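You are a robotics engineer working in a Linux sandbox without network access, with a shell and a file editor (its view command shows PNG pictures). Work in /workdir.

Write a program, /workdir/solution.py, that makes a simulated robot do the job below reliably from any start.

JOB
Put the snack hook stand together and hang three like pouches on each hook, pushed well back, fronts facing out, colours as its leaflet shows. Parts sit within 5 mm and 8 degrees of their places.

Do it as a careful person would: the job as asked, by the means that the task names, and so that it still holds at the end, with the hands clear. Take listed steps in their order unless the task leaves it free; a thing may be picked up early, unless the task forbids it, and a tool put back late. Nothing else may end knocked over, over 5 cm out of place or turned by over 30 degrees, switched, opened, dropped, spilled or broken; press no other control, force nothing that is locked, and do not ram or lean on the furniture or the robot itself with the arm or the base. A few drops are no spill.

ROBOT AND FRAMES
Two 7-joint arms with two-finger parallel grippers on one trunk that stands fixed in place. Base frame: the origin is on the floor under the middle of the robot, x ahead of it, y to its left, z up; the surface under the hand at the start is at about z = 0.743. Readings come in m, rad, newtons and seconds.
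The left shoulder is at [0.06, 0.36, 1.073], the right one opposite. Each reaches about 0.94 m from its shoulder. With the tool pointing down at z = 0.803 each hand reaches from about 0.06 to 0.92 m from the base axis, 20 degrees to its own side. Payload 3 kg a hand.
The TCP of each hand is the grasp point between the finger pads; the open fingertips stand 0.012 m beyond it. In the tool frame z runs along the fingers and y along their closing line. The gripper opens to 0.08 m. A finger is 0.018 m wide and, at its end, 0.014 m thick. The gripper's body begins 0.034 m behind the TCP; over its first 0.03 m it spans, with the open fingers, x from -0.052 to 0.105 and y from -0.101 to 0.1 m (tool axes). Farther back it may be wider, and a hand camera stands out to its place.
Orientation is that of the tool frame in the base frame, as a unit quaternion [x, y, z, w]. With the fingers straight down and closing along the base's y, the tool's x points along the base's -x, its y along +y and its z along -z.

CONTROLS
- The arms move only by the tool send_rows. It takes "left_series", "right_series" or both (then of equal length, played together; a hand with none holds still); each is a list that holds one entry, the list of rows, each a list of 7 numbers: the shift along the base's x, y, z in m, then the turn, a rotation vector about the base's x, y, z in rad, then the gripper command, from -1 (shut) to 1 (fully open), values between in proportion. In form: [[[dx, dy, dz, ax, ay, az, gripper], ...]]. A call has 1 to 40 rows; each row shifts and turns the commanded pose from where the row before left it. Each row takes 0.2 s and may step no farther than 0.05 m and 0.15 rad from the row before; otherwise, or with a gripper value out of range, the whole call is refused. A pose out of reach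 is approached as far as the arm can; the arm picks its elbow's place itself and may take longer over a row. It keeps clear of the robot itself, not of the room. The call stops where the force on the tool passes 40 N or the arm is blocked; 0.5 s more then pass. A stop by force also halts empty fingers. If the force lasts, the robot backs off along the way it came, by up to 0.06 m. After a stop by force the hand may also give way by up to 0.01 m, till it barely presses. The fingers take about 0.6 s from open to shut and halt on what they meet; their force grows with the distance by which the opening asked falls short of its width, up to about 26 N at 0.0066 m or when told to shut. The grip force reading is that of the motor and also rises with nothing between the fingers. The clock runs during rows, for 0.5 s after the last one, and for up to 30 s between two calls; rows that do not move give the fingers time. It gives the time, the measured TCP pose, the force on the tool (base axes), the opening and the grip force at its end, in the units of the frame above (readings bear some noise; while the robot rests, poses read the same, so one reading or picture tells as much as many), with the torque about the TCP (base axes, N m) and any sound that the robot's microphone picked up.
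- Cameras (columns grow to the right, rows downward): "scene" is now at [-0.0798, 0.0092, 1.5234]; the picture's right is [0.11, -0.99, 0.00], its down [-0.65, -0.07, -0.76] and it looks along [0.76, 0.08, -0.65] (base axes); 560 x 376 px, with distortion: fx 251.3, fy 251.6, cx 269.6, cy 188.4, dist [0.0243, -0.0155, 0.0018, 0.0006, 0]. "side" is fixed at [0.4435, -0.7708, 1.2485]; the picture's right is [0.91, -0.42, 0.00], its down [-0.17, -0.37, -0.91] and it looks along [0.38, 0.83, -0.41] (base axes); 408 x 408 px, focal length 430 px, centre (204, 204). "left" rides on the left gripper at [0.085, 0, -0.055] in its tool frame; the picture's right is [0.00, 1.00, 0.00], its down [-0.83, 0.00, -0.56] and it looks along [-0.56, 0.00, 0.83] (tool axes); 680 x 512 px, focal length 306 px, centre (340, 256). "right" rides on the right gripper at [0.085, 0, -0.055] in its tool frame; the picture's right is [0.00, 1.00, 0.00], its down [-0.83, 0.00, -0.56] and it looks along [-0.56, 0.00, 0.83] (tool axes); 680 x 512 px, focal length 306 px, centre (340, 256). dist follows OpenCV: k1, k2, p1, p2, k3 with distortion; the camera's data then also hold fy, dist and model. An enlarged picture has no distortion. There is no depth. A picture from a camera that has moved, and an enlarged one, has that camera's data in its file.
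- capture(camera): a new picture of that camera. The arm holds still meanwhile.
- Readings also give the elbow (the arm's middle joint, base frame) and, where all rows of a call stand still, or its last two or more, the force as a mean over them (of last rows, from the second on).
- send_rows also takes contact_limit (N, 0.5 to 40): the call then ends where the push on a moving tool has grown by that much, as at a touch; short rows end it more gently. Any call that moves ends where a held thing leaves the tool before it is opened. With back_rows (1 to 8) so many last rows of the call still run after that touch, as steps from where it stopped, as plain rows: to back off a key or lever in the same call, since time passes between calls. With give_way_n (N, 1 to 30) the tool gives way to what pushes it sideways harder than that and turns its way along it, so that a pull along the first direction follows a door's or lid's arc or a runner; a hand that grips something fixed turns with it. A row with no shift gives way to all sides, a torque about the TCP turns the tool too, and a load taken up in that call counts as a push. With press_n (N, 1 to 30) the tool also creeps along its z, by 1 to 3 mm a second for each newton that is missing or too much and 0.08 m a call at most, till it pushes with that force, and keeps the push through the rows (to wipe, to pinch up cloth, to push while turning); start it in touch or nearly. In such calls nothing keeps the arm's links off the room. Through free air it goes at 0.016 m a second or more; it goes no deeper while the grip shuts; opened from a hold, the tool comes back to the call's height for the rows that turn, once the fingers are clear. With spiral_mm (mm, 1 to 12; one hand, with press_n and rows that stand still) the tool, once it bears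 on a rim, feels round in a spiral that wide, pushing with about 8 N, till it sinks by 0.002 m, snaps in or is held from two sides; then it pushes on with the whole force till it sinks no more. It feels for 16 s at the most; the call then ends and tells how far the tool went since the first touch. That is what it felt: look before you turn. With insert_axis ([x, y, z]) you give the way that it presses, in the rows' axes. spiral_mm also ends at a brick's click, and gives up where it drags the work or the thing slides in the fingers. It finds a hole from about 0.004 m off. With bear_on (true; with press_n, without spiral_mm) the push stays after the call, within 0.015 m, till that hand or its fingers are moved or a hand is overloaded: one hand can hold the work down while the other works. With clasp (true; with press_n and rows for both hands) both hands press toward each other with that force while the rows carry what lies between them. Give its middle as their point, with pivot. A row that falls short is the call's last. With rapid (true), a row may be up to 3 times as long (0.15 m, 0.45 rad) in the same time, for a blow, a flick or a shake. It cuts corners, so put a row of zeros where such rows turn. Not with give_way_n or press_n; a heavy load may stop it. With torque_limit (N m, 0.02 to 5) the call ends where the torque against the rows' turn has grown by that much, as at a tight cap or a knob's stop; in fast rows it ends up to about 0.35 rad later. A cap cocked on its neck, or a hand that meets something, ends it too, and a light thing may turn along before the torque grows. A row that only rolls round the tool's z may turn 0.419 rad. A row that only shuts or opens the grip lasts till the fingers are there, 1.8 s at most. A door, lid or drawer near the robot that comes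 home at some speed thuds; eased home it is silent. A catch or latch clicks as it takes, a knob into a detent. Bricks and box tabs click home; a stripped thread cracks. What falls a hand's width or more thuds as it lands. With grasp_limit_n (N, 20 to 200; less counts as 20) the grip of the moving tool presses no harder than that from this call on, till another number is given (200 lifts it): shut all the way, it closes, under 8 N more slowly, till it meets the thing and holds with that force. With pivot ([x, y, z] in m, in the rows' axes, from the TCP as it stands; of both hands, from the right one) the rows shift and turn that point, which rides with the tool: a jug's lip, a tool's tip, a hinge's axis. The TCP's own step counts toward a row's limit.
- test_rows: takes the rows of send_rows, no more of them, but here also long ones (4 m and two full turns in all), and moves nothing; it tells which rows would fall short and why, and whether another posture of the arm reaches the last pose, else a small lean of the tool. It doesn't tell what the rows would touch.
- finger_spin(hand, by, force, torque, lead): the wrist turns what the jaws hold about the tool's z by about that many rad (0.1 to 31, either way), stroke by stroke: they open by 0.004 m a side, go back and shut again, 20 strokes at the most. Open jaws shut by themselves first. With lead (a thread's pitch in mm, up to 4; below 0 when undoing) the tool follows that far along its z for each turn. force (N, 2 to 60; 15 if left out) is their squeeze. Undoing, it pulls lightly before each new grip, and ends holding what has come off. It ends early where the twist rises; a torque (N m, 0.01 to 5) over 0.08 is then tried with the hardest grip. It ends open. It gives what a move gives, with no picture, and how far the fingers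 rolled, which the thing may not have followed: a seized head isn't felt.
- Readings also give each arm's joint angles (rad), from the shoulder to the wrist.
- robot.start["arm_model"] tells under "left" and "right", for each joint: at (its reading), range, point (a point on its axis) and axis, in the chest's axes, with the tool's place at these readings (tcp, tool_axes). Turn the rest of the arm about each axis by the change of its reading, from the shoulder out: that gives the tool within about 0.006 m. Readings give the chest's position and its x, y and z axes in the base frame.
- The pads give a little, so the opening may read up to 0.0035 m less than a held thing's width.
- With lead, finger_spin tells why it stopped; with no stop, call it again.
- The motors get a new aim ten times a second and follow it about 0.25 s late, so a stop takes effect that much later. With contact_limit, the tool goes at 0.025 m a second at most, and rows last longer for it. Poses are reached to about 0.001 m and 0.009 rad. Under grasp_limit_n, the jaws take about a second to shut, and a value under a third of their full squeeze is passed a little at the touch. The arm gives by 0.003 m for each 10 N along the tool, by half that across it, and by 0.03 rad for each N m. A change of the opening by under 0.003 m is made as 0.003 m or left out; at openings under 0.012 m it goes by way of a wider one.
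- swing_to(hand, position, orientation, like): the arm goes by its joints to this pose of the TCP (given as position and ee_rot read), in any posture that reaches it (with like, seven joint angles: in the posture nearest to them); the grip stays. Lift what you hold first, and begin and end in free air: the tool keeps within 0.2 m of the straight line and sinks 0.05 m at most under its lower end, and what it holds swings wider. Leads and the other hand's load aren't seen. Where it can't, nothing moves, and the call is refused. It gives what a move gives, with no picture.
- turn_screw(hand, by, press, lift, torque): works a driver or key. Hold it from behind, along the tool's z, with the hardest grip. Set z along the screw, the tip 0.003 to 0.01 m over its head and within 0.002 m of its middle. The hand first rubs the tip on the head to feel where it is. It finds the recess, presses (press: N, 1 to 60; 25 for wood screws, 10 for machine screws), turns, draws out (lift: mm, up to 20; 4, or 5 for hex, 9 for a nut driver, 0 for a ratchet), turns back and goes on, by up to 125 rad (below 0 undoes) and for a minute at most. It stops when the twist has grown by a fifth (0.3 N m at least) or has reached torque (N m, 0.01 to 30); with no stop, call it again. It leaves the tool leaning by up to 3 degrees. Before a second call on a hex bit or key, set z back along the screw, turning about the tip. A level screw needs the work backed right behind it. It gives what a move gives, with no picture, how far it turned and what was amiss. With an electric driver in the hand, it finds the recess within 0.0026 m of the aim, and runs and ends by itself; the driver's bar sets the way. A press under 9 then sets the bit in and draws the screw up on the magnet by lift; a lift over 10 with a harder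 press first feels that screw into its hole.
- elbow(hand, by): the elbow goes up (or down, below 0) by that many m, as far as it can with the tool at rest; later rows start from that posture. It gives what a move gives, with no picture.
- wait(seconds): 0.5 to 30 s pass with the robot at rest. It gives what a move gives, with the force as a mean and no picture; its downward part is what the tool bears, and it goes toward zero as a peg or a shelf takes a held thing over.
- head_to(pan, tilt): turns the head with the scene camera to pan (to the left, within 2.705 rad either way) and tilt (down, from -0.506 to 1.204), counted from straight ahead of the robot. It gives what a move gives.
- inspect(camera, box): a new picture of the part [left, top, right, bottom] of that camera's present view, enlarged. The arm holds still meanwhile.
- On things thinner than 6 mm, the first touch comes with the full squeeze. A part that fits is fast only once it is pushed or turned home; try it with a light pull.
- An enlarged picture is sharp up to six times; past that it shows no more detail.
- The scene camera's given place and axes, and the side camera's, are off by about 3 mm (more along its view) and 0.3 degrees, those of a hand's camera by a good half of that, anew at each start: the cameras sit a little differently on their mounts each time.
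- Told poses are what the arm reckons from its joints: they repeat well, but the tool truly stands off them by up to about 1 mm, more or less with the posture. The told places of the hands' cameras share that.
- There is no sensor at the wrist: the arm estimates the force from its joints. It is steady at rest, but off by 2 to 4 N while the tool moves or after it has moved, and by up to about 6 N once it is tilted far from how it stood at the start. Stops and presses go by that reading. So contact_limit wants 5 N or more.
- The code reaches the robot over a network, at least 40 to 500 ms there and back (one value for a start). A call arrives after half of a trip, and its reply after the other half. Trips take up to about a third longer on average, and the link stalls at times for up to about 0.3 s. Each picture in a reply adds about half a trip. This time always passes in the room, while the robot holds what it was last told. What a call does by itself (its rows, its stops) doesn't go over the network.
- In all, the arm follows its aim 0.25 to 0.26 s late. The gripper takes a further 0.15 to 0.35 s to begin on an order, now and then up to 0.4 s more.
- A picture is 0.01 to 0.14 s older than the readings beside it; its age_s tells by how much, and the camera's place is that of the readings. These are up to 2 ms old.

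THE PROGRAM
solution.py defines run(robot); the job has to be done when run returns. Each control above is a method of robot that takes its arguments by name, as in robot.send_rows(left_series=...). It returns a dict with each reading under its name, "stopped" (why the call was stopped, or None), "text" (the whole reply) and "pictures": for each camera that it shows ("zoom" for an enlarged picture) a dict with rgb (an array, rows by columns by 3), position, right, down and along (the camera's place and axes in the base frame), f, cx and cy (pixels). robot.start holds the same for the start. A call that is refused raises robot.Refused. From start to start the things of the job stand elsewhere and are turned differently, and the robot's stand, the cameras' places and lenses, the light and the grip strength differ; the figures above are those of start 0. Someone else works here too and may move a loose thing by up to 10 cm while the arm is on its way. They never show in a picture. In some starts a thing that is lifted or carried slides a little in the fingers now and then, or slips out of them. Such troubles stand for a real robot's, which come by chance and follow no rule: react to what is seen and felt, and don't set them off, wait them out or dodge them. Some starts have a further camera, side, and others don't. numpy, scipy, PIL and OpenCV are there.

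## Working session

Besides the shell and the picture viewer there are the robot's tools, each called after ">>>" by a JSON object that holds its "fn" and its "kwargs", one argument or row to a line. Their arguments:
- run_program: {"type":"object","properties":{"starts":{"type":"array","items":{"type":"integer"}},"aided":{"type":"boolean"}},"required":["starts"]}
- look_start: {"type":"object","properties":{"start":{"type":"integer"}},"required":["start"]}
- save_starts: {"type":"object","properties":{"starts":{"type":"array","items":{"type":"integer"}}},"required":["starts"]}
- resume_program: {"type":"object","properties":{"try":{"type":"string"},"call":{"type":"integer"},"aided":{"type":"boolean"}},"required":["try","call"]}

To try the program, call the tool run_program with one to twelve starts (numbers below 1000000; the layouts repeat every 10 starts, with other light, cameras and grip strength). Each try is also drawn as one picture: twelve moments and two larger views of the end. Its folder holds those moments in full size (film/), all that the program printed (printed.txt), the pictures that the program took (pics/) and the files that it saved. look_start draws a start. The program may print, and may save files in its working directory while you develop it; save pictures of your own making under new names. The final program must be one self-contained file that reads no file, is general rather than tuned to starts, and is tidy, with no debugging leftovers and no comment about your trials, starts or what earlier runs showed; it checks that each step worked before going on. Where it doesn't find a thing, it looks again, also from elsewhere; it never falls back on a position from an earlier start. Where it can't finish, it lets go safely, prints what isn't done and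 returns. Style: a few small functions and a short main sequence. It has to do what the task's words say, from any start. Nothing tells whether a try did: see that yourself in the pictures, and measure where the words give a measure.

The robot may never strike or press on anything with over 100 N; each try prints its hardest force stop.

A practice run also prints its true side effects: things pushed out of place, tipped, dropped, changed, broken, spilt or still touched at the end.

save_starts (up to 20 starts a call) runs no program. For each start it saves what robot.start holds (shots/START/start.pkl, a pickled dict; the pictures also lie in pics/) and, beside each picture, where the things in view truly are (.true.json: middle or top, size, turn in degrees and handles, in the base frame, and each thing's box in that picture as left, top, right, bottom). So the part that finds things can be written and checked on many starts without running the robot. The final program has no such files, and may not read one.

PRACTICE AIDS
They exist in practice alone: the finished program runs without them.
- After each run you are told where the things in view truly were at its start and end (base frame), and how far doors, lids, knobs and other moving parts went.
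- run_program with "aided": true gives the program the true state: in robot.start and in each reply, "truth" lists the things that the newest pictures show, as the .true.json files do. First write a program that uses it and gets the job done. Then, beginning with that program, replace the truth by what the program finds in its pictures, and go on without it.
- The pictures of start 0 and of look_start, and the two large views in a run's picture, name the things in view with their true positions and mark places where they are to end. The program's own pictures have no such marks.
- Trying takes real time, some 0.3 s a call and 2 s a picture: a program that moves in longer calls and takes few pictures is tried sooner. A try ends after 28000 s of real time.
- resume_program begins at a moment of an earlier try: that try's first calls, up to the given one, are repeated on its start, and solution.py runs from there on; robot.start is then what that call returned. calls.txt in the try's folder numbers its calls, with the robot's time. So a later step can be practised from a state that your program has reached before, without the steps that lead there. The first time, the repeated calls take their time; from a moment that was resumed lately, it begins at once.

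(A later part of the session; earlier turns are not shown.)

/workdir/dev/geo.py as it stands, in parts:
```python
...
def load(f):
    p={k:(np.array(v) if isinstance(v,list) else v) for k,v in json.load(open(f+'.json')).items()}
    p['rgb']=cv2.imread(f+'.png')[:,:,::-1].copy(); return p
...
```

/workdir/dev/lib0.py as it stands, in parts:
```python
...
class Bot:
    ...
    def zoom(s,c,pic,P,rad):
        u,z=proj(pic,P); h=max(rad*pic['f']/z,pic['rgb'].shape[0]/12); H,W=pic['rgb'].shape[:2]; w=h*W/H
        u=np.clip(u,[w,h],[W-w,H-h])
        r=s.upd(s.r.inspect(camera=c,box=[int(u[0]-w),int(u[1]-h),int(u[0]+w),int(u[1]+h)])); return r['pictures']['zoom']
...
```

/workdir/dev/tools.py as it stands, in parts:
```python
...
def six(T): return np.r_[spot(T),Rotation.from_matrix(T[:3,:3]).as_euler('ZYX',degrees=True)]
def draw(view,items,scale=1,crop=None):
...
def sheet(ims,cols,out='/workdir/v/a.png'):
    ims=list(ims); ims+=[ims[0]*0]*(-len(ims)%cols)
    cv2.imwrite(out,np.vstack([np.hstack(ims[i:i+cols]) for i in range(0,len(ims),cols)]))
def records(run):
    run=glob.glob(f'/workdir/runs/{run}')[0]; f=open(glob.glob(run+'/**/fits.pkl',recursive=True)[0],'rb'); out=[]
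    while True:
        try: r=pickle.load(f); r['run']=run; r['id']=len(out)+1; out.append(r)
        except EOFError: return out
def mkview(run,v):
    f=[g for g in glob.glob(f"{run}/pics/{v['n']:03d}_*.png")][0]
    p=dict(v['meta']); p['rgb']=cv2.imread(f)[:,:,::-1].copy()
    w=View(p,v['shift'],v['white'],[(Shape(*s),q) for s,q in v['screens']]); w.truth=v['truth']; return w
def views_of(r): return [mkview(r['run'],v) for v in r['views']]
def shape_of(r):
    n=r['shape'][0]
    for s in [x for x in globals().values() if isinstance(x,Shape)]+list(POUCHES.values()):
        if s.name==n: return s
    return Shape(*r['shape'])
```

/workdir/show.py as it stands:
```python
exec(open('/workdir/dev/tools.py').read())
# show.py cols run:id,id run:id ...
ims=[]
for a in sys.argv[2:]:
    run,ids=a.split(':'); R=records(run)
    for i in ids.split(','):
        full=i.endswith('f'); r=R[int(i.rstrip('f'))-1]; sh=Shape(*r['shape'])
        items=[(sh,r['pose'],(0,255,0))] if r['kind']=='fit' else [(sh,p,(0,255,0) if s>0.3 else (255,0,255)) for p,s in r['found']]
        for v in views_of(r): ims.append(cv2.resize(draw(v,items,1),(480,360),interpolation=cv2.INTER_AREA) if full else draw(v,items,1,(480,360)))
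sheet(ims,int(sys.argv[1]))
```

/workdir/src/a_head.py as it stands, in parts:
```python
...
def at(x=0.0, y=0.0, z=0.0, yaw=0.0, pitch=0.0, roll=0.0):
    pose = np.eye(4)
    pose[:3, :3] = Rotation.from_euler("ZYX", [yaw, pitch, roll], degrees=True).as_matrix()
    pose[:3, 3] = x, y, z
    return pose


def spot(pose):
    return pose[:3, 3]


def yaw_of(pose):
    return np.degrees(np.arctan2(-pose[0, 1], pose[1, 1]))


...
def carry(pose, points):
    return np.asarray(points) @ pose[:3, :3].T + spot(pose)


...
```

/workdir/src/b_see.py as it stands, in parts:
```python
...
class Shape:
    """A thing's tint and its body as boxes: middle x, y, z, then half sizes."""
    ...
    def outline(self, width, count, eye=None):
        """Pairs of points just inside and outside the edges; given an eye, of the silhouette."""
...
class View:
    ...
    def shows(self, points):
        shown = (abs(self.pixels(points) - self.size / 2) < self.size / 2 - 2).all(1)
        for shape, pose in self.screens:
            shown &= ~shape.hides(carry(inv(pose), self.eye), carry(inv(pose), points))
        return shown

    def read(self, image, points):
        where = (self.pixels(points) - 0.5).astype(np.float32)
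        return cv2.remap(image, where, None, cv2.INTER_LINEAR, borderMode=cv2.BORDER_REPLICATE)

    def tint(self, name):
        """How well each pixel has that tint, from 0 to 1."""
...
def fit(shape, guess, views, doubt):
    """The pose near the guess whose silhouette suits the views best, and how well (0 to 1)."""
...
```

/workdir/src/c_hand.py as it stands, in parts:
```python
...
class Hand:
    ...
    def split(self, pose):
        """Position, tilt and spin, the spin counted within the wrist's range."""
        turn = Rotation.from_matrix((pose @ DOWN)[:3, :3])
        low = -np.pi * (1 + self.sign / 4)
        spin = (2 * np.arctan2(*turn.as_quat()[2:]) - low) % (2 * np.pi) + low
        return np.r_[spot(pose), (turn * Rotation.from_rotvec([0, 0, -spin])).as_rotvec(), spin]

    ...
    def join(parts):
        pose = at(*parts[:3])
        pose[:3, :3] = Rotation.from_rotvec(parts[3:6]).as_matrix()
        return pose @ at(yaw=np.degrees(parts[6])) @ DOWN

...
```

View /workdir/v/a.png

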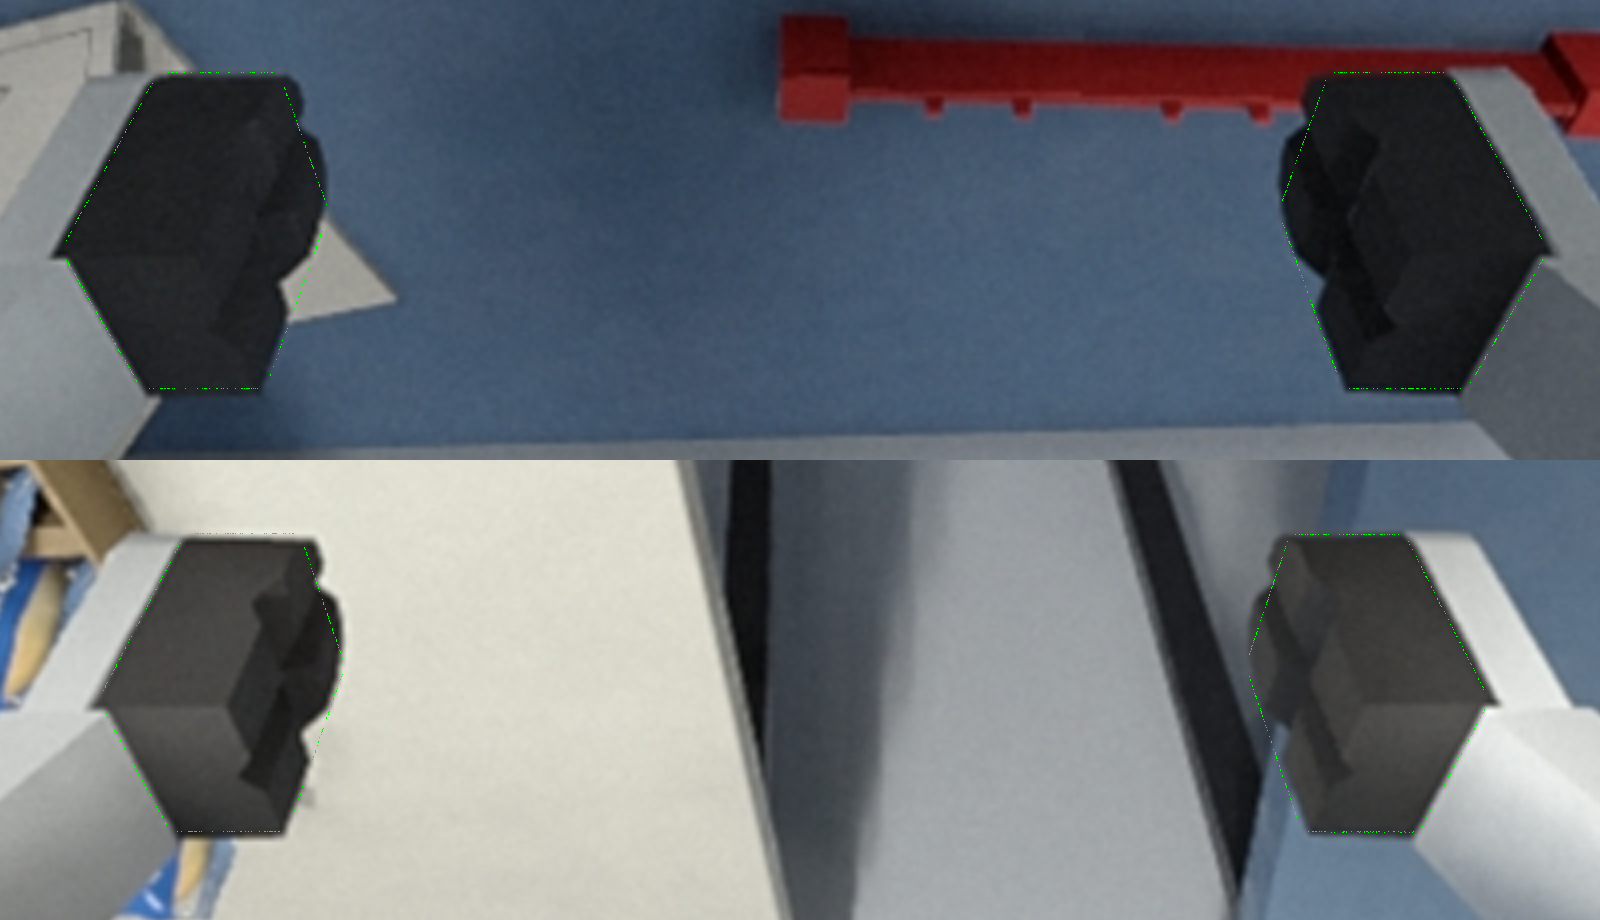

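```bash
cd /workdir && ls runs/014_start0 ; ls runs/014_start0/pics | grep png | tr '\n' ' ' | cut -c1-700; ls runs/014_start0/pics | grep -c png; python - <<'E'
exec(open('/workdir/dev/tools.py').read())
R=records('014_start0'); print([[v['n'] for v in r['views']] for r in R][:30])
E
cat runs/014_start0/pics/$(ls runs/014_start0/pics | grep zoom.json | head -1)
```

```text
calls.txt
film
film.png
fits.pkl
pics
printed.txt
solution.py
000_left.png 000_right.png 000_scene.png 000_side.png 003_left.png 007_right.png 008_left.png 009_right.png 010_zoom.png 015_left.png 025_left.png 035_left.png 045_left.png 050_left.png 057_left.png 071_zoom.png 072_zoom.png 084_left.png 089_left.png 109_left.png 117_left.png 131_zoom.png 132_zoom.png 146_left.png 157_zoom.png 158_zoom.png 171_left.png 185_zoom.png 186_zoom.png 199_left.png 212_zoom.png 213_zoom.png 226_left.png 237_zoom.png 238_zoom.png 248_right.png 252_right.png 265_zoom.png 266_zoom.png 275_zoom.png 276_zoom.png 284_right.png 287_right.png 301_zoom.png 302_zoom.png 313_zoom.png 314_zoom.png 321_right.png 325_right.png 338_zoom.png 339_zoom.png 349_zoom.png 350_zoom.png 3
90
[[3], [6], [7, 8], [7, 8], [7], [12], [20], [28], [36], [39], [45], [56, 57], [56, 57], [66], [70], [86], [93], [105, 106], [105, 106], [118], [128, 129], [141], [141], [153, 154], [153, 154], [166], [166], [178, 179], [178, 179], [191]]
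{"position": [0.4897, -0.2283, 1.1562], "right": [0.0006, 1.0, -0.0019], "down": [0.8267, 0.0006, 0.5627], "along": [0.5627, -0.0019, -0.8267], "f": 651.7, "cx": 213.1, "cy": -14.9, "age_s": 0.095}
```

```bash
cd /workdir && python - <<'E'
s=open('dev/tools.py').read()
s=s.replace('''    f=[g for g in glob.glob(f"{run}/pics/{v['n']:03d}_*.png")][0]
''','''    if run not in _IDX: _IDX[run]={_key(json.load(open(g))):g[:-5]+'.png' for g in glob.glob(run+'/pics/*.json')}
    f=_IDX[run][_key(v['meta'])]
''').replace("def mkview","_IDX={}\n_key=lambda m:(*np.round(m['position'],4),round(m['f'],1),round(m['cx'],1),m.get('age_s'))\ndef mkview")
open('dev/tools.py','w').write(s)
E
python show.py 3 014_start0:10f,11f,5,22f,23,24,35 014_start8:16f
```

```text
(no output)
```

View /workdir/v/a.png

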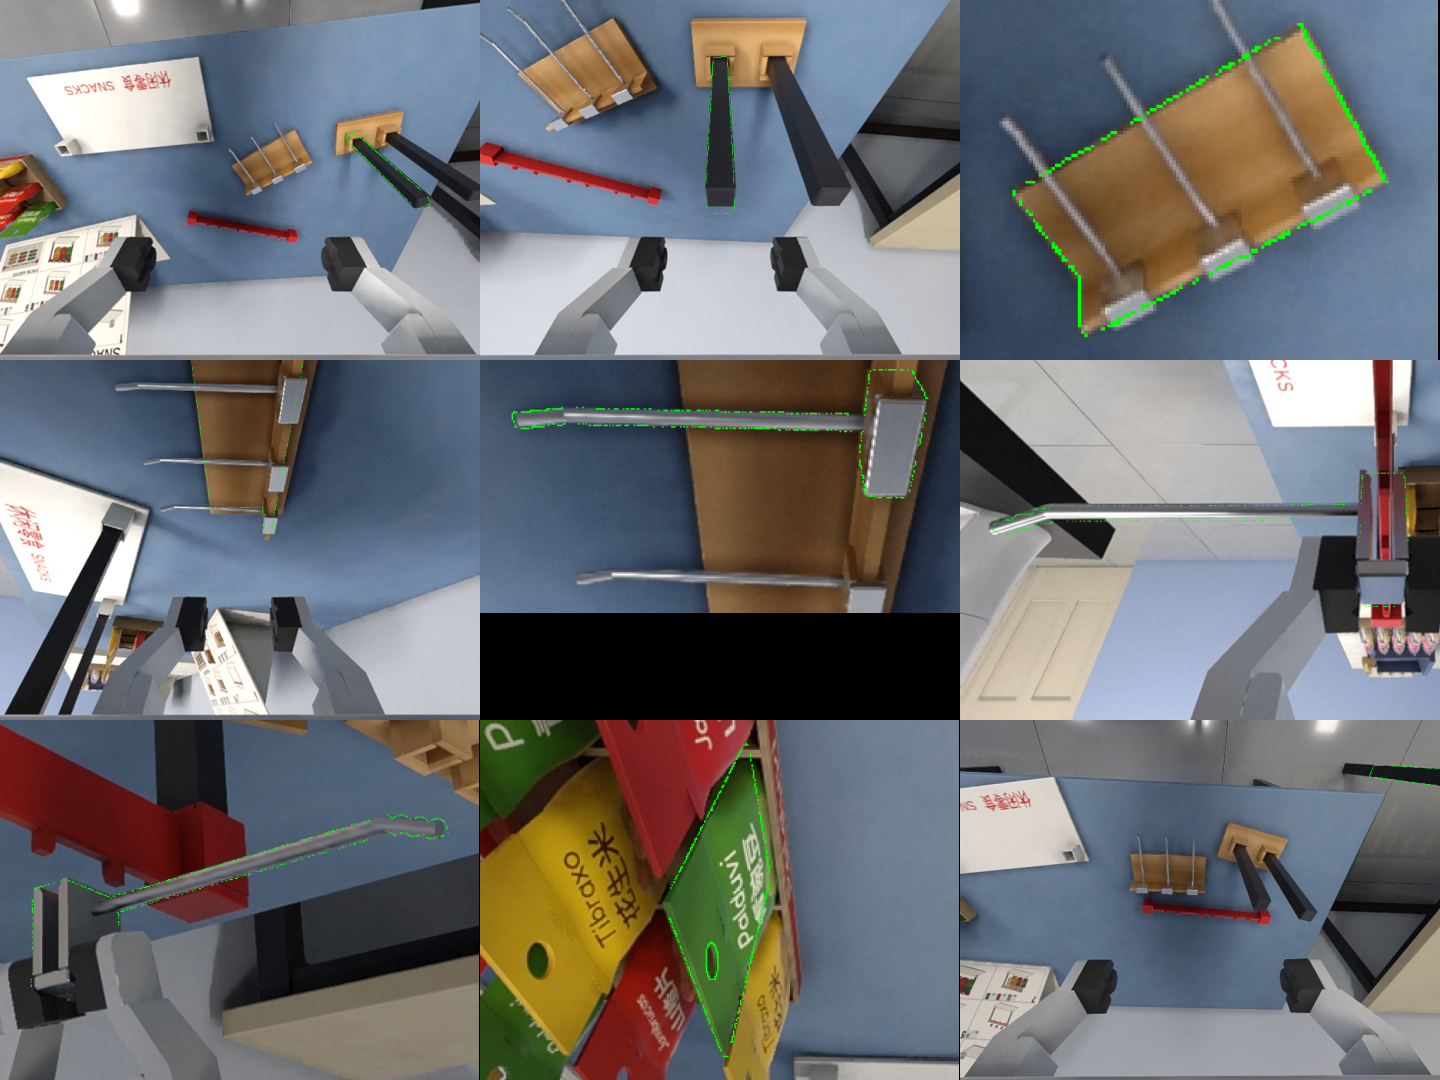

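```bash
cd /workdir && python show.py 3 014_start8:4,19,14 014_start0:69 && python - <<'E'
import cv2,numpy as np
a=cv2.imread('v/a.png')
for k,s in enumerate((0,8)):
    import glob
    f=sorted(glob.glob(f'runs/014_start{s}/pics/*zoom.png'))[0]
    a[720:,480*(k+1):480*(k+2)]=cv2.resize(cv2.imread(f),(480,360),interpolation=cv2.INTER_AREA)[::-1,::-1]
cv2.imwrite('v/a.png',a)
E
```

```text
(no output)
```

View /workdir/v/a.png

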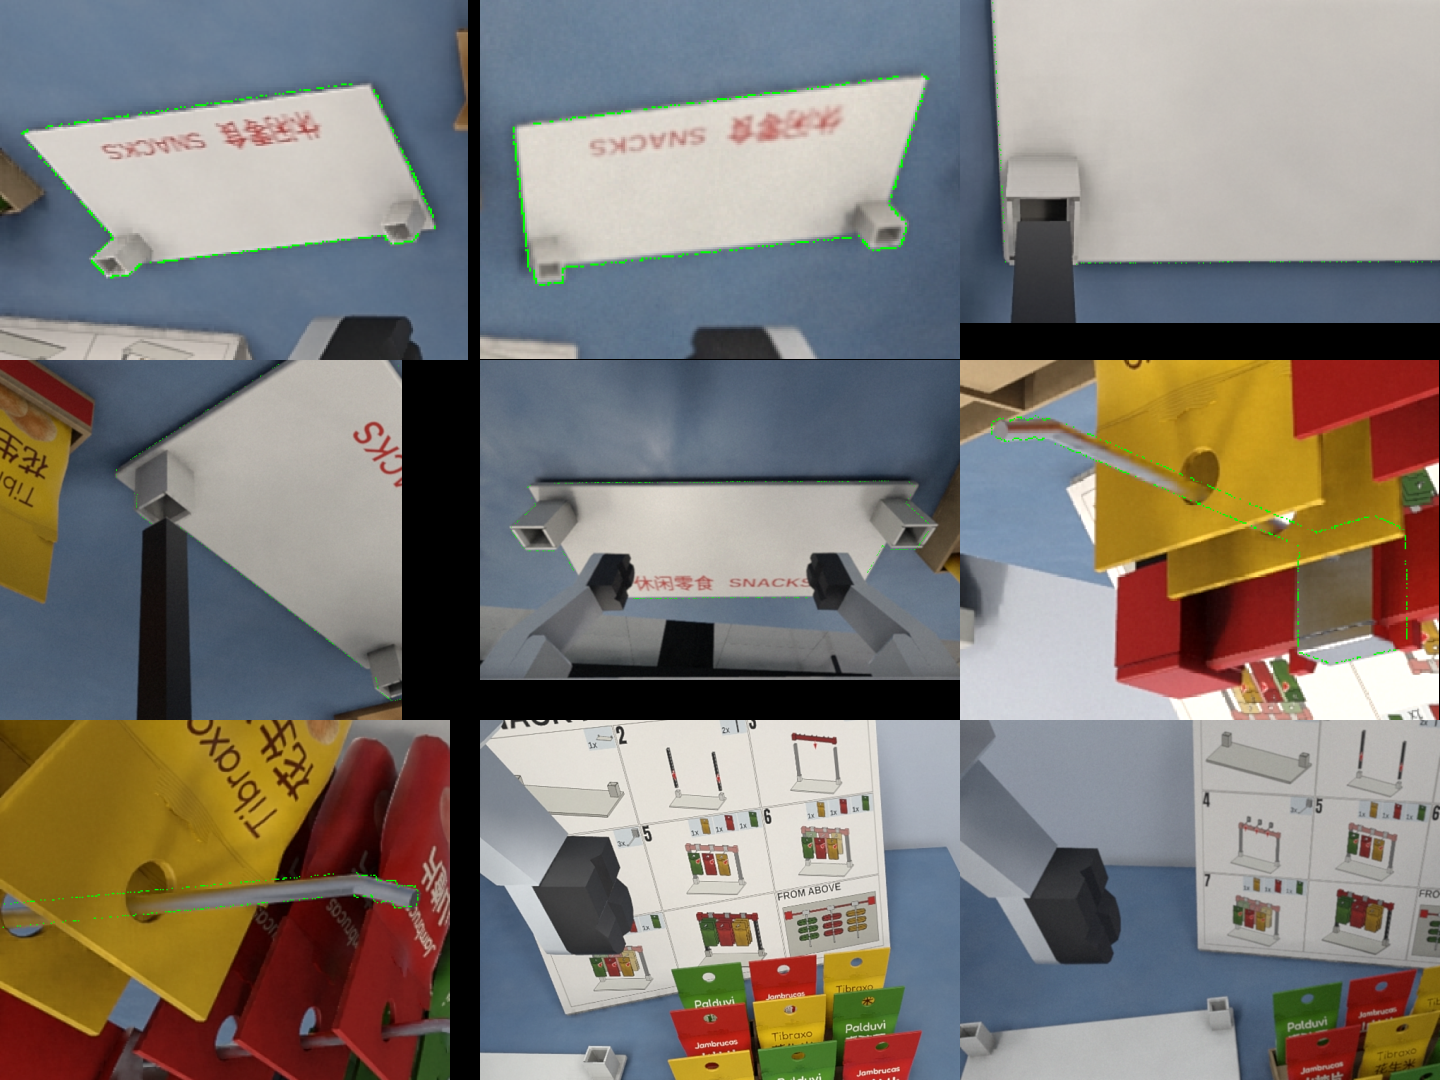

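```bash
cd /workdir && cat > ev.py <<'E'
exec(open('/workdir/dev/tools.py').read())
import collections,os
def evaluate(runs,want=lambda r:True,refit=None,verbose=0):
    E=collections.defaultdict(list)
    for run in runs:
        for r in records(run):
            if r['kind']!='fit' or not r['truths'] or not want(r): continue
            sh=shape_of(r)
            pose,score=(r['pose'],r['score']) if refit is None else refit(sh,r,views_of(r))
            t,tilt=min(r['truths'],key=lambda t:norm(spot(t[0])-spot(r['guess'])))
            mid=at(z=100) if 'upright' in sh.name else np.eye(4)
            e=six(inv(t@mid)@pose@mid); E[(r['who'][-1],sh.name.split()[-1])].append(np.r_[e,score])
            if verbose and norm(e[:3])>verbose: print('   ',run,r['id'],sh.name,e,round(score,2))
    for k,a in E.items():
        a=np.array(a); f=lambda x:' '.join('%5.1f'%v for v in x)
        print('%-26s n%3d mean %s | sd %s | max %s | sc %.2f %.2f'%('/'.join(k),len(a),f(a.mean(0)[:6]),f(a.std(0)[:4]),f(abs(a).max(0)[:4]),a[:,6].min(),a[:,6].mean()))
def names(pat): return sorted(os.path.basename(p) for p in glob.glob('/workdir/runs/'+pat))
std=lambda sh,r,v:fit(sh,r['guess'],v,r['doubt'])
if __name__=='__main__' and len(sys.argv)>1 and sys.argv[0].endswith('ev.py'): evaluate(names(sys.argv[1]),verbose=float(sys.argv[2]) if len(sys.argv)>2 else 0)
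E
cat > t7.py <<'E'
exec(open('/workdir/ev.py').read())
runs=names('014*')
evaluate(runs)
m0=match
def mk(mode,tau):
    def match(shape,poses,view,pairs):
        points = pairs.reshape(-1, 3) @ poses[:, :3, :3].transpose(0, 2, 1) + poses[:, None, :3, 3]
        inner, outer = np.split(view.read(view.tint(shape.tint), points), 2, axis=1)
        if not hasattr(view,'lg'): view.lg=np.log(view.rgb+0.15)
        a,b=np.split(view.read(view.lg,points),2,axis=1); d=np.tanh(norm(a-b,axis=2)/tau)
        return (0.5*(inner-outer)+0.5*d if mode==0 else d).sum(1)
    return match
for mode,tau in((0,0.4),(1,0.4)):
    print(mode,tau); match=mk(mode,tau); evaluate(runs,refit=std)
E
python t7.py
```

```text
survey/base                n  2 mean   0.7  -2.3   1.5   0.2   0.0   0.0 | sd   0.1   0.2   1.1   0.5 | max   0.9   2.5   2.6   0.7 | sc 0.89 0.90
draw_base_near/base        n 14 mean  -1.3  -0.8   0.1   0.2   0.0   0.0 | sd   0.8   1.5   0.2   0.4 | max   2.7   2.6   0.3   0.7 | sc 0.53 0.69
mount_upright/upright      n  4 mean   2.9  -0.1   0.0   0.7   0.0   0.0 | sd   2.4   0.7   0.0   0.4 | max   6.8   1.2   0.0   1.1 | sc 0.80 0.83
seat/upright               n  5 mean   0.1  -0.1   1.7  -0.0  -0.2  -0.2 | sd   0.9   0.3   1.1   0.1 | max   1.6   0.5   2.7   0.2 | sc 0.79 0.84
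find_place/base            n  5 mean  -0.6  -0.6   1.2  -0.1   0.0   0.0 | sd   1.3   0.6   2.0   0.1 | max   2.2   1.6   3.4   0.3 | sc 0.74 0.77
fetch_bar/bar              n  2 mean  -0.1  -1.2   0.0  -0.2   0.0   0.0 | sd   0.4   1.2   0.0   0.1 | max   0.5   2.4   0.0   0.3 | sc 0.68 0.71
mount_bar/bar              n  2 mean   0.5  -2.8   0.2   0.2   0.0   0.0 | sd   0.6   0.8   0.2   0.1 | max   1.2   3.6   0.3   0.3 | sc 0.60 0.62
seat/bar                   n  2 mean   0.1  -0.9  -0.3  -0.2   0.1   0.1 | sd   0.3   0.2   0.1   0.2 | max   0.5   1.0   0.4   0.4 | sc 0.58 0.59
mount_hook/hook            n  6 mean   0.9  -0.8  -0.1   0.2   0.0   0.0 | sd   0.2   0.8   0.7   0.2 | max   1.1   2.2   0.9   0.5 | sc 0.56 0.58
seat/hook                  n  6 mean   0.2  -1.9  -0.4  -0.1   0.9  -0.5 | sd   0.8   0.8   0.6   0.4 | max   1.2   2.9   1.3   0.6 | sc 0.29 0.34
find_place/bar             n  6 mean   0.2  -0.6  -0.1  -0.1   0.0   0.0 | sd   0.2   0.3   0.3   0.1 | max   0.5   0.9   0.5   0.3 | sc 0.61 0.65
hang_pouch/pouch           n 36 mean   1.2  -0.5   0.2   0.0  -0.0  -1.0 | sd   0.5   1.1   0.4   0.6 | max   2.4   2.7   1.3   2.1 | sc 0.30 0.48
hang_pouch/hook            n 18 mean   0.9  -0.6  -0.5  -0.2   0.6  -0.0 | sd   0.5   0.7   0.7   0.3 | max   1.8   1.7   1.7   0.6 | sc 0.26 0.43
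0 0.4
survey/base                n  2 mean   0.9  -2.2   1.2   0.1   0.0   0.0 | sd   0.0   0.1   1.0   0.4 | max   0.9   2.3   2.2   0.5 | sc 0.91 0.91
draw_base_near/base        n 14 mean  -1.2  -0.8   0.1   0.2   0.0   0.0 | sd   0.8   1.7   0.2   0.4 | max   2.4   4.1   0.3   0.6 | sc 0.62 0.77
mount_upright/upright      n  4 mean   2.0  -0.2   0.0   0.1   0.0   0.0 | sd   1.4   0.7   0.0   0.6 | max   3.8   1.2   0.0   0.9 | sc 0.84 0.86
seat/upright               n  5 mean   0.2  -0.1   1.6  -0.0  -0.1  -0.2 | sd   1.0   0.3   1.1   0.1 | max   1.7   0.5   2.6   0.2 | sc 0.87 0.89
find_place/base            n  5 mean  -0.5  -0.4   1.1  -0.2   0.0   0.0 | sd   1.3   0.7   1.8   0.0 | max   2.1   1.6   3.1   0.2 | sc 0.79 0.80
fetch_bar/bar              n  2 mean  -0.0  -1.2   0.0  -0.2   0.0   0.0 | sd   0.4   1.1   0.0   0.1 | max   0.4   2.3   0.0   0.3 | sc 0.71 0.76
mount_bar/bar              n  2 mean   0.5  -2.7   0.2   0.2   0.0   0.0 | sd   0.6   0.9   0.2   0.1 | max   1.1   3.6   0.3   0.3 | sc 0.73 0.75
seat/bar                   n  2 mean   0.2  -0.8  -0.2  -0.0   0.1   0.2 | sd   0.2   0.3   0.0   0.2 | max   0.4   1.1   0.2   0.2 | sc 0.67 0.67
mount_hook/hook            n  6 mean   0.9  -0.7  -0.1   0.2   0.0   0.0 | sd   0.2   0.7   0.7   0.3 | max   1.1   1.8   0.9   0.6 | sc 0.57 0.65
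seat/hook                  n  6 mean   0.3  -1.2  -0.8  -0.1   0.9   0.5 | sd   0.6   0.6   0.6   0.4 | max   1.0   2.1   1.8   0.6 | sc 0.40 0.48
find_place/bar             n  6 mean   0.2  -0.7  -0.0  -0.1   0.0   0.0 | sd   0.3   0.3   0.4   0.1 | max   0.6   1.0   0.6   0.3 | sc 0.68 0.70
hang_pouch/pouch           n 36 mean   1.2  -0.3   0.2   0.1  -0.0  -1.0 | sd   0.5   0.9   0.4   0.6 | max   2.4   2.6   1.2   2.2 | sc 0.44 0.59
hang_pouch/hook            n 18 mean   0.7  -0.7  -0.4  -0.3   0.5  -0.0 | sd   0.5   0.6   0.5   0.3 | max   1.4   1.7   1.2   0.7 | sc 0.44 0.57
1 0.4
survey/base                n  2 mean   1.4  -1.8   0.3   0.1   0.0   0.0 | sd   0.3   0.1   1.7   0.3 | max   1.7   1.8   2.0   0.4 | sc 0.93 0.93
draw_base_near/base        n 14 mean  -1.0  -1.5   0.1   0.3   0.0   0.0 | sd   0.8   0.9   0.2   0.4 | max   2.6   3.1   0.3   0.8 | sc 0.77 0.88
mount_upright/upright      n  4 mean   5.0  -0.1   0.0   1.0   0.0   0.0 | sd   0.4   0.7   0.0   0.9 | max   5.6   1.0   0.0   2.5 | sc 0.86 0.88
seat/upright               n  5 mean   0.3  -0.1   1.6  -0.0   0.2  -0.2 | sd   1.0   0.3   1.1   0.1 | max   1.9   0.5   2.9   0.2 | sc 0.95 0.96
find_place/base            n  5 mean  -0.3  -0.3   0.6  -0.2   0.0   0.0 | sd   1.3   0.9   1.8   0.1 | max   2.2   1.8   3.1   0.2 | sc 0.83 0.85
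fetch_bar/bar              n  2 mean   0.1  -0.6   0.0  -0.2   0.0   0.0 | sd   0.3   0.3   0.0   0.1 | max   0.4   0.9   0.0   0.3 | sc 0.77 0.83
mount_bar/bar              n  2 mean   0.3  -2.8   0.2   0.2   0.0   0.0 | sd   0.7   1.5   0.2   0.1 | max   1.0   4.3   0.3   0.3 | sc 0.89 0.89
seat/bar                   n  2 mean   0.1  -0.9  -0.2  -0.0   0.1   0.2 | sd   0.2   0.2   0.2   0.2 | max   0.3   1.1   0.3   0.2 | sc 0.76 0.76
mount_hook/hook            n  6 mean   0.9  -0.8  -0.1   0.2   0.0   0.0 | sd   0.3   0.6   0.7   0.5 | max   1.1   1.6   0.9   1.1 | sc 0.60 0.71
seat/hook                  n  6 mean   0.3  -1.2  -0.8  -0.1   0.9  -0.3 | sd   0.5   0.6   0.6   0.4 | max   1.0   2.3   1.8   0.6 | sc 0.53 0.65
find_place/bar             n  6 mean   0.3  -0.8   0.1  -0.1   0.0   0.0 | sd   0.3   0.2   0.4   0.1 | max   0.8   1.1   0.7   0.2 | sc 0.74 0.76
hang_pouch/pouch           n 36 mean   1.2   0.0   0.2   0.4  -0.0  -1.1 | sd   0.4   1.0   0.3   1.0 | max   2.2   2.0   1.3   4.4 | sc 0.59 0.72
hang_pouch/hook            n 18 mean   0.2  -0.8  -0.2  -0.4   0.5  -0.0 | sd   0.6   0.7   0.5   0.3 | max   1.4   1.8   1.0   0.9 | sc 0.64 0.73
```

```bash
cd /workdir && cat > t8.py <<'E'
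exec(open('/workdir/ev.py').read())
from scipy.optimize import differential_evolution as de
R0,R8=records('014_start0'),records('014_start8')
def frame(r,dz):
    T=[t for t,_ in r['truths']]; c=np.mean([spot(t) for t in T],0); return at(c[0],c[1],c[2]-dz,yaw_of(T[0]))
H=[(frame(R0[9],12),views_of(R0[i])[0]) for i in(9,10,16)]+[(frame(R8[15],12),views_of(R8[i])[0]) for i in(15,16,24)]
hk0=[r for r in R0 if r['who'][-1]=='mount_hook' and r['shape'][0]=='hook']; hk8=[r for r in R8 if r['who'][-1]=='mount_hook' and r['shape'][0]=='hook']
K=[(frame(hk0[0],27),views_of(r)[0]) for r in [R0[9],R0[10]]+hk0]+[(frame(hk8[0],27),views_of(r)[0]) for r in [R8[15],R8[16]]+hk8]
def opt(data,mk,b):
    def cost(q):
        s=Shape('','wood',mk(q)); t=0
        for P,v in data:
            p=s.outline(3,500,carry(inv(P),v.eye)); p=p[:,v.shows(carry(P,p[0]))]
            t+=match(s,P[None],v,p)[0]/p.shape[1] if p.size else 0
        return -t/len(data)
    r=de(cost,b,maxiter=25,popsize=8,seed=0,polish=False); print(r.x,r.fun); return Shape('','wood',mk(r.x))
a=opt(H,lambda q:[(0,0,q[2]/2,q[0],q[1],q[2]/2)]+[(0,y,q[4]/2,q[3],q[3],q[4]/2) for y in(-30,30)],[(25,45),(55,75),(4,14),(10,17),(25,45)])
b=opt(K,lambda q:[((q[0]+q[1])/2,0,q[3]/2,(q[1]-q[0])/2,q[2],q[3]/2),(0,0,q[4]/2,2.5,q[2],q[4]/2)],[(-70,-50),(3,25),(70,80),(3,10),(40,48)])
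sheet([draw(v,[(a,P,(0,255,0))],1,(400,300)) for P,v in H[1::2]]+[draw(v,[(b,P,(0,255,0))],1,(400,300)) for P,v in K[1::4]],3)
E
python t8.py
```

```text
[33.19 58.45 13.4  16.51 31.39] -0.6922674775123596
[-58.87  19.36  73.72   9.53  43.08] -0.630853533744812
```

View /workdir/v/a.png

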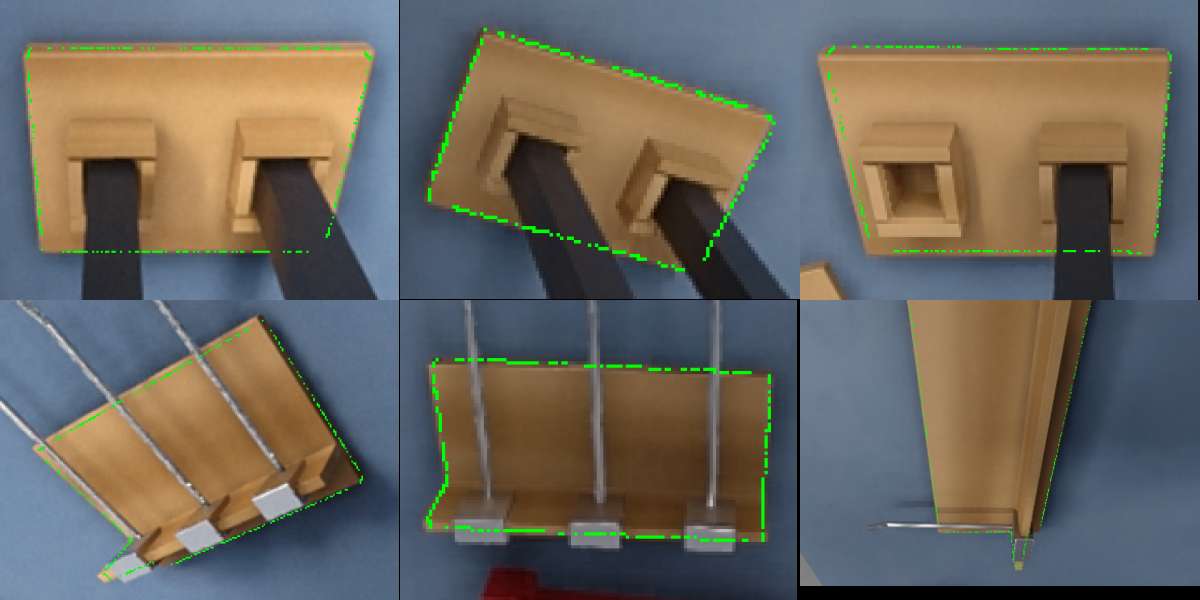

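```bash
cd /workdir && ls && cat src/a_head.py && cat src/b_see.py
```

```text
build.sh
dev
ev.py
fl.sh
mont.py
pics
pr.sh
runs
shots
show.py
solution.py
src
start0
t1.py
t2.py
t3.py
t4.py
t5.py
t6.py
t7.py
t8.py
v
"""Builds the snack hook stand and hangs three like pouches on each of its hooks.

Lengths are in mm and angles in degrees. A pose is a 4 x 4 matrix in the base frame.
A thing's own x axis points away from the robot, its y to the left and its z up.
"""
import cv2
import numpy as np
from numpy.linalg import inv, norm
from scipy.spatial.transform import Rotation


class Trouble(Exception):
    """A step did not work."""


# ---------------------------------------------------------------- poses

def at(x=0.0, y=0.0, z=0.0, yaw=0.0, pitch=0.0, roll=0.0):
    pose = np.eye(4)
    pose[:3, :3] = Rotation.from_euler("ZYX", [yaw, pitch, roll], degrees=True).as_matrix()
    pose[:3, 3] = x, y, z
    return pose


def spot(pose):
    return pose[:3, 3]


def yaw_of(pose):
    return np.degrees(np.arctan2(-pose[0, 1], pose[1, 1]))


def level(pose):
    return at(*spot(pose), yaw_of(pose))


def carry(pose, points):
    return np.asarray(points) @ pose[:3, :3].T + spot(pose)


def turn_between(start, end):
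    return Rotation.from_matrix(end[:3, :3] @ start[:3, :3].T).as_rotvec()


def near(one, other, distance, angle):
    return (norm(spot(one) - spot(other)) <= distance
            and np.degrees(norm(turn_between(one, other))) <= angle)


# ---------------------------------------------------------------- shapes

class Shape:
    """A thing's tint and its body as boxes: middle x, y, z, then half sizes."""

    def __init__(self, name, tint, boxes, hole=0):
        self.name, self.tint, self.boxes, self.hole = name, tint, np.array(boxes, float), hole

    def outline(self, width, count, eye=None):
        """Pairs of points just inside and outside the edges; given an eye, of the silhouette."""
        rng = np.random.default_rng(0)
        share = self.boxes[:, 3:].ravel() ** 0.8
        box, axis = np.divmod(rng.choice(share.size, count, p=share / share.sum()), 3)
        middle, half, along = self.boxes[box, :3], self.boxes[box, 3:], np.eye(3)[axis]
        out = rng.choice([-1, 1], (count, 3)) * (1 - along)
        edge = middle + half * (out + along * rng.uniform(-0.9, 0.9, (count, 1)))
        step = width * rng.uniform(0.2, 1, (count, 1))
        pairs = np.array([edge - np.minimum(step, half) * out, edge + step * out])
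        if eye is not None:
            pairs = pairs[:, ~self.hides(eye, edge + 0.2 * out, np.inf)]
        if self.hole:
            angle = np.linspace(0, 2 * np.pi, count // 8, endpoint=False)
            ring = np.column_stack([0 * angle, np.cos(angle), np.sin(angle)])
            step = np.minimum(step[:len(ring)], self.hole)
            pairs = np.hstack([pairs, [ring * (self.hole + step), ring * (self.hole - step)]])
        return pairs

    def hides(self, eye, points, depth=1.0):
        """Which rays from the eye through the points meet the body within that depth."""
        rays = (points - eye)[:, None] + 1e-9
        middle, half = (self.boxes[:, :3] - eye) / rays, self.boxes[:, 3:] / abs(rays)
        enter, leave = (middle - half).max(2), (middle + half).min(2)
        return ((enter < leave) & (enter < depth) & (leave > 0)).any(1)


def pads(opening):
    return Shape("pads", "black", [(-0.6, s * (opening / 2 + 5), 2.55, 8.85, 4.67, 7.45) for s in (-1, 1)])


def gripper(opening):
    fingers = [(0, s * (opening / 2 + y), z, 11, half_y, half_z) for s in (-1, 1)
               for y, z, half_y, half_z in ((7.5, 3, 8.5, 10.5), (18, -21, 10, 14))]
    return Shape("gripper", None, fingers + [(0, 0, -70, 26, 102, 36)])


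SOCKETS = (-135, 135)
SEATS = (80, 0, -80)
BASE = Shape("base", "grey", [(0, 0, 4, 75, 150, 4)] + [(50, y, 23, 11.5, 11.5, 15) for y in SOCKETS])
UPRIGHT = Shape("upright", "black", [(0, 0, 100, 8, 8, 100)])
BAR = Shape("bar", "red", [(0, 0, 13, 2.5, 124, 13)]
            + [(0, y, 13.75, 11.5, 11.5, 13.75) for y in SOCKETS]
            + [(0, y + lug, 29, 2.5, 2, 3) for y in SEATS for lug in (-15.5, 15.5)])
HOOK = Shape("hook", "grey", [(0, 0, 8, 5.75, 11, 14), (-49.5, 0, 0, 44, 1.6, 1.6)]
             + [(-93 - x, 0, 0.4 * x, 2.1, 1.6, 1.4) for x in (2.1, 6.3, 10.4)])
REST = Shape("hook rest", "wood", [(-25, 0, 2, 35, 75, 2), (0, 0, 23, 2.5, 75, 23)])
POUCHES = {tint: Shape(tint + " pouch", tint, [(0, 0, -43, 1, 33, 57)], hole=6)
           for tint in ("green", "red", "yellow")}


# ---------------------------------------------------------------- seeing

HUES = {"red": (358, 18, 0.15), "yellow": (45, 18, 0.45), "green": (105, 40, 0.2), "wood": (32, 16, 0.25)}


def ramp(value, low, high):
    return np.clip((value - low) / (high - low), 0, 1)


class View:
    """A picture with its camera's pose, and the (shape, pose) screens that hide parts of it."""

    def __init__(self, picture, shift=0.0, white=1.0, screens=()):
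        self.rgb = (picture["rgb"] / white).astype(np.float32)
        self.eye = 1000 * np.array(picture["position"]) + shift
        self.axes = np.column_stack([picture[key] for key in ("right", "down", "along")])
        self.focal, self.centre = picture["f"], np.array([picture["cx"], picture["cy"]])
        self.size = np.array(self.rgb.shape[1::-1])
        self.screens, self.tints = screens, {}

    def pixels(self, points):
        seen = (points - self.eye) @ self.axes
        return seen[..., :2] * self.focal / np.maximum(seen[..., 2:], 1) + self.centre

    def shows(self, points):
        shown = (abs(self.pixels(points) - self.size / 2) < self.size / 2 - 2).all(1)
        for shape, pose in self.screens:
            shown &= ~shape.hides(carry(inv(pose), self.eye), carry(inv(pose), points))
        return shown

    def read(self, image, points):
        where = (self.pixels(points) - 0.5).astype(np.float32)
        return cv2.remap(image, where, None, cv2.INTER_LINEAR, borderMode=cv2.BORDER_REPLICATE)

    def tint(self, name):
        """How well each pixel has that tint, from 0 to 1."""
        if name not in self.tints:
            hue, strength, light = cv2.split(cv2.cvtColor(self.rgb + 0.02, cv2.COLOR_RGB2HSV))
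            dark = ramp(light, 0.62, 0.35)
            if name == "black":
                match = dark * ramp(strength, 0.6, 0.4)
            elif name == "grey":
                match = (1 - dark) * ramp(strength, 0.27, 0.1)
            else:
                middle, span, least = HUES[name]
                off = abs((hue - middle + 180) % 360 - 180)
                match = ramp(off, span, 0.6 * span) * ramp(strength, least, least + 0.25)
            self.tints[name] = match.astype(np.float32)
        return self.tints[name]


def match(shape, poses, view, pairs):
    """For each pose, the sum over the pairs of how the tint falls off from inside to outside."""
    points = pairs.reshape(-1, 3) @ poses[:, :3, :3].transpose(0, 2, 1) + poses[:, None, :3, 3]
    inner, outer = np.split(view.read(view.tint(shape.tint), points), 2, axis=1)
    return (inner - outer).sum(1)


def around(guess, steps):
    """Poses at these steps (x, y, z, then turns about x, y, z) from the guess, in its own axes."""
    moves = np.tile(np.eye(4), (len(steps), 1, 1))
    moves[:, :3, :3] = Rotation.from_rotvec(steps[:, 3:], degrees=True).as_matrix()
    moves[:, :3, 3] = steps[:, :3]
    return guess @ moves


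def fit(shape, guess, views, doubt):
    """The pose near the guess whose silhouette suits the views best, and how well (0 to 1)."""
    rng = np.random.default_rng(0)
    doubt = np.array(doubt, float)
    grain = min(norm(view.eye - spot(guess)) / view.focal for view in views)
    best, scatter = np.zeros(6), np.eye(6)
    for width in np.geomspace(max(1.5 * doubt[:3].max(), 3 * grain), max(0.8, 2 * grain), 3):
        pose, sights = around(guess, best[None] * doubt)[0], []
        for view in views:
            pairs = shape.outline(width, 700, carry(inv(pose), view.eye))
            pairs = pairs[:, view.shows(carry(pose, pairs[0])) & view.shows(carry(pose, pairs[1]))]
            sights += [(view, pairs)] * (pairs.size > 0)
        count = sum(pairs.shape[1] for _, pairs in sights)
        if count < 20:
            return guess, 0.0
        for _ in range(4):
            tries = rng.multivariate_normal(best, scatter, 600)
            poses = around(guess, tries * doubt)
            scores = sum(match(shape, poses, *sight) for sight in sights) / count
            elite = np.argsort(0.004 * (tries ** 2).sum(1) - scores)[:40]
            best, scatter = tries[elite[:15]].mean(0), 1.5 * np.cov(tries[elite].T) + 1e-4 * np.eye(6)
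        scatter = 4 * scatter
    return around(guess, best[None] * doubt)[0], float(scores[elite[0]])


def search(shape, views, frame, grid, count=1):
    """The best distinct fits of a standing thing, from a grid of x, y, z and yaw in a frame."""
    steps = np.array(np.meshgrid(*grid[:3], 0, 0, grid[3])).reshape(6, -1).T.astype(float)
    poses, pairs = around(frame, steps), shape.outline(1.2 * np.diff(grid[0])[0], 160)
    scores = np.concatenate([sum(match(shape, poses[i:i + 4000], view, pairs) for view in views)
                             for i in range(0, len(poses), 4000)])
    fits = []
    for _ in range(count + 4):
        guess = poses[scores.argmax()]
        scores[norm(steps[:, :3] - spot(guess), axis=1) < 30] = -np.inf
        fits.append(fit(shape, guess, views, (6, 6, 0, 0, 0, 5)))
    found = []
    for pose, score in sorted(fits, key=lambda item: -item[1]):
        if not any(near(pose, other, 25, 180) for other, _ in found):
            found.append((pose, score))
    return found
```

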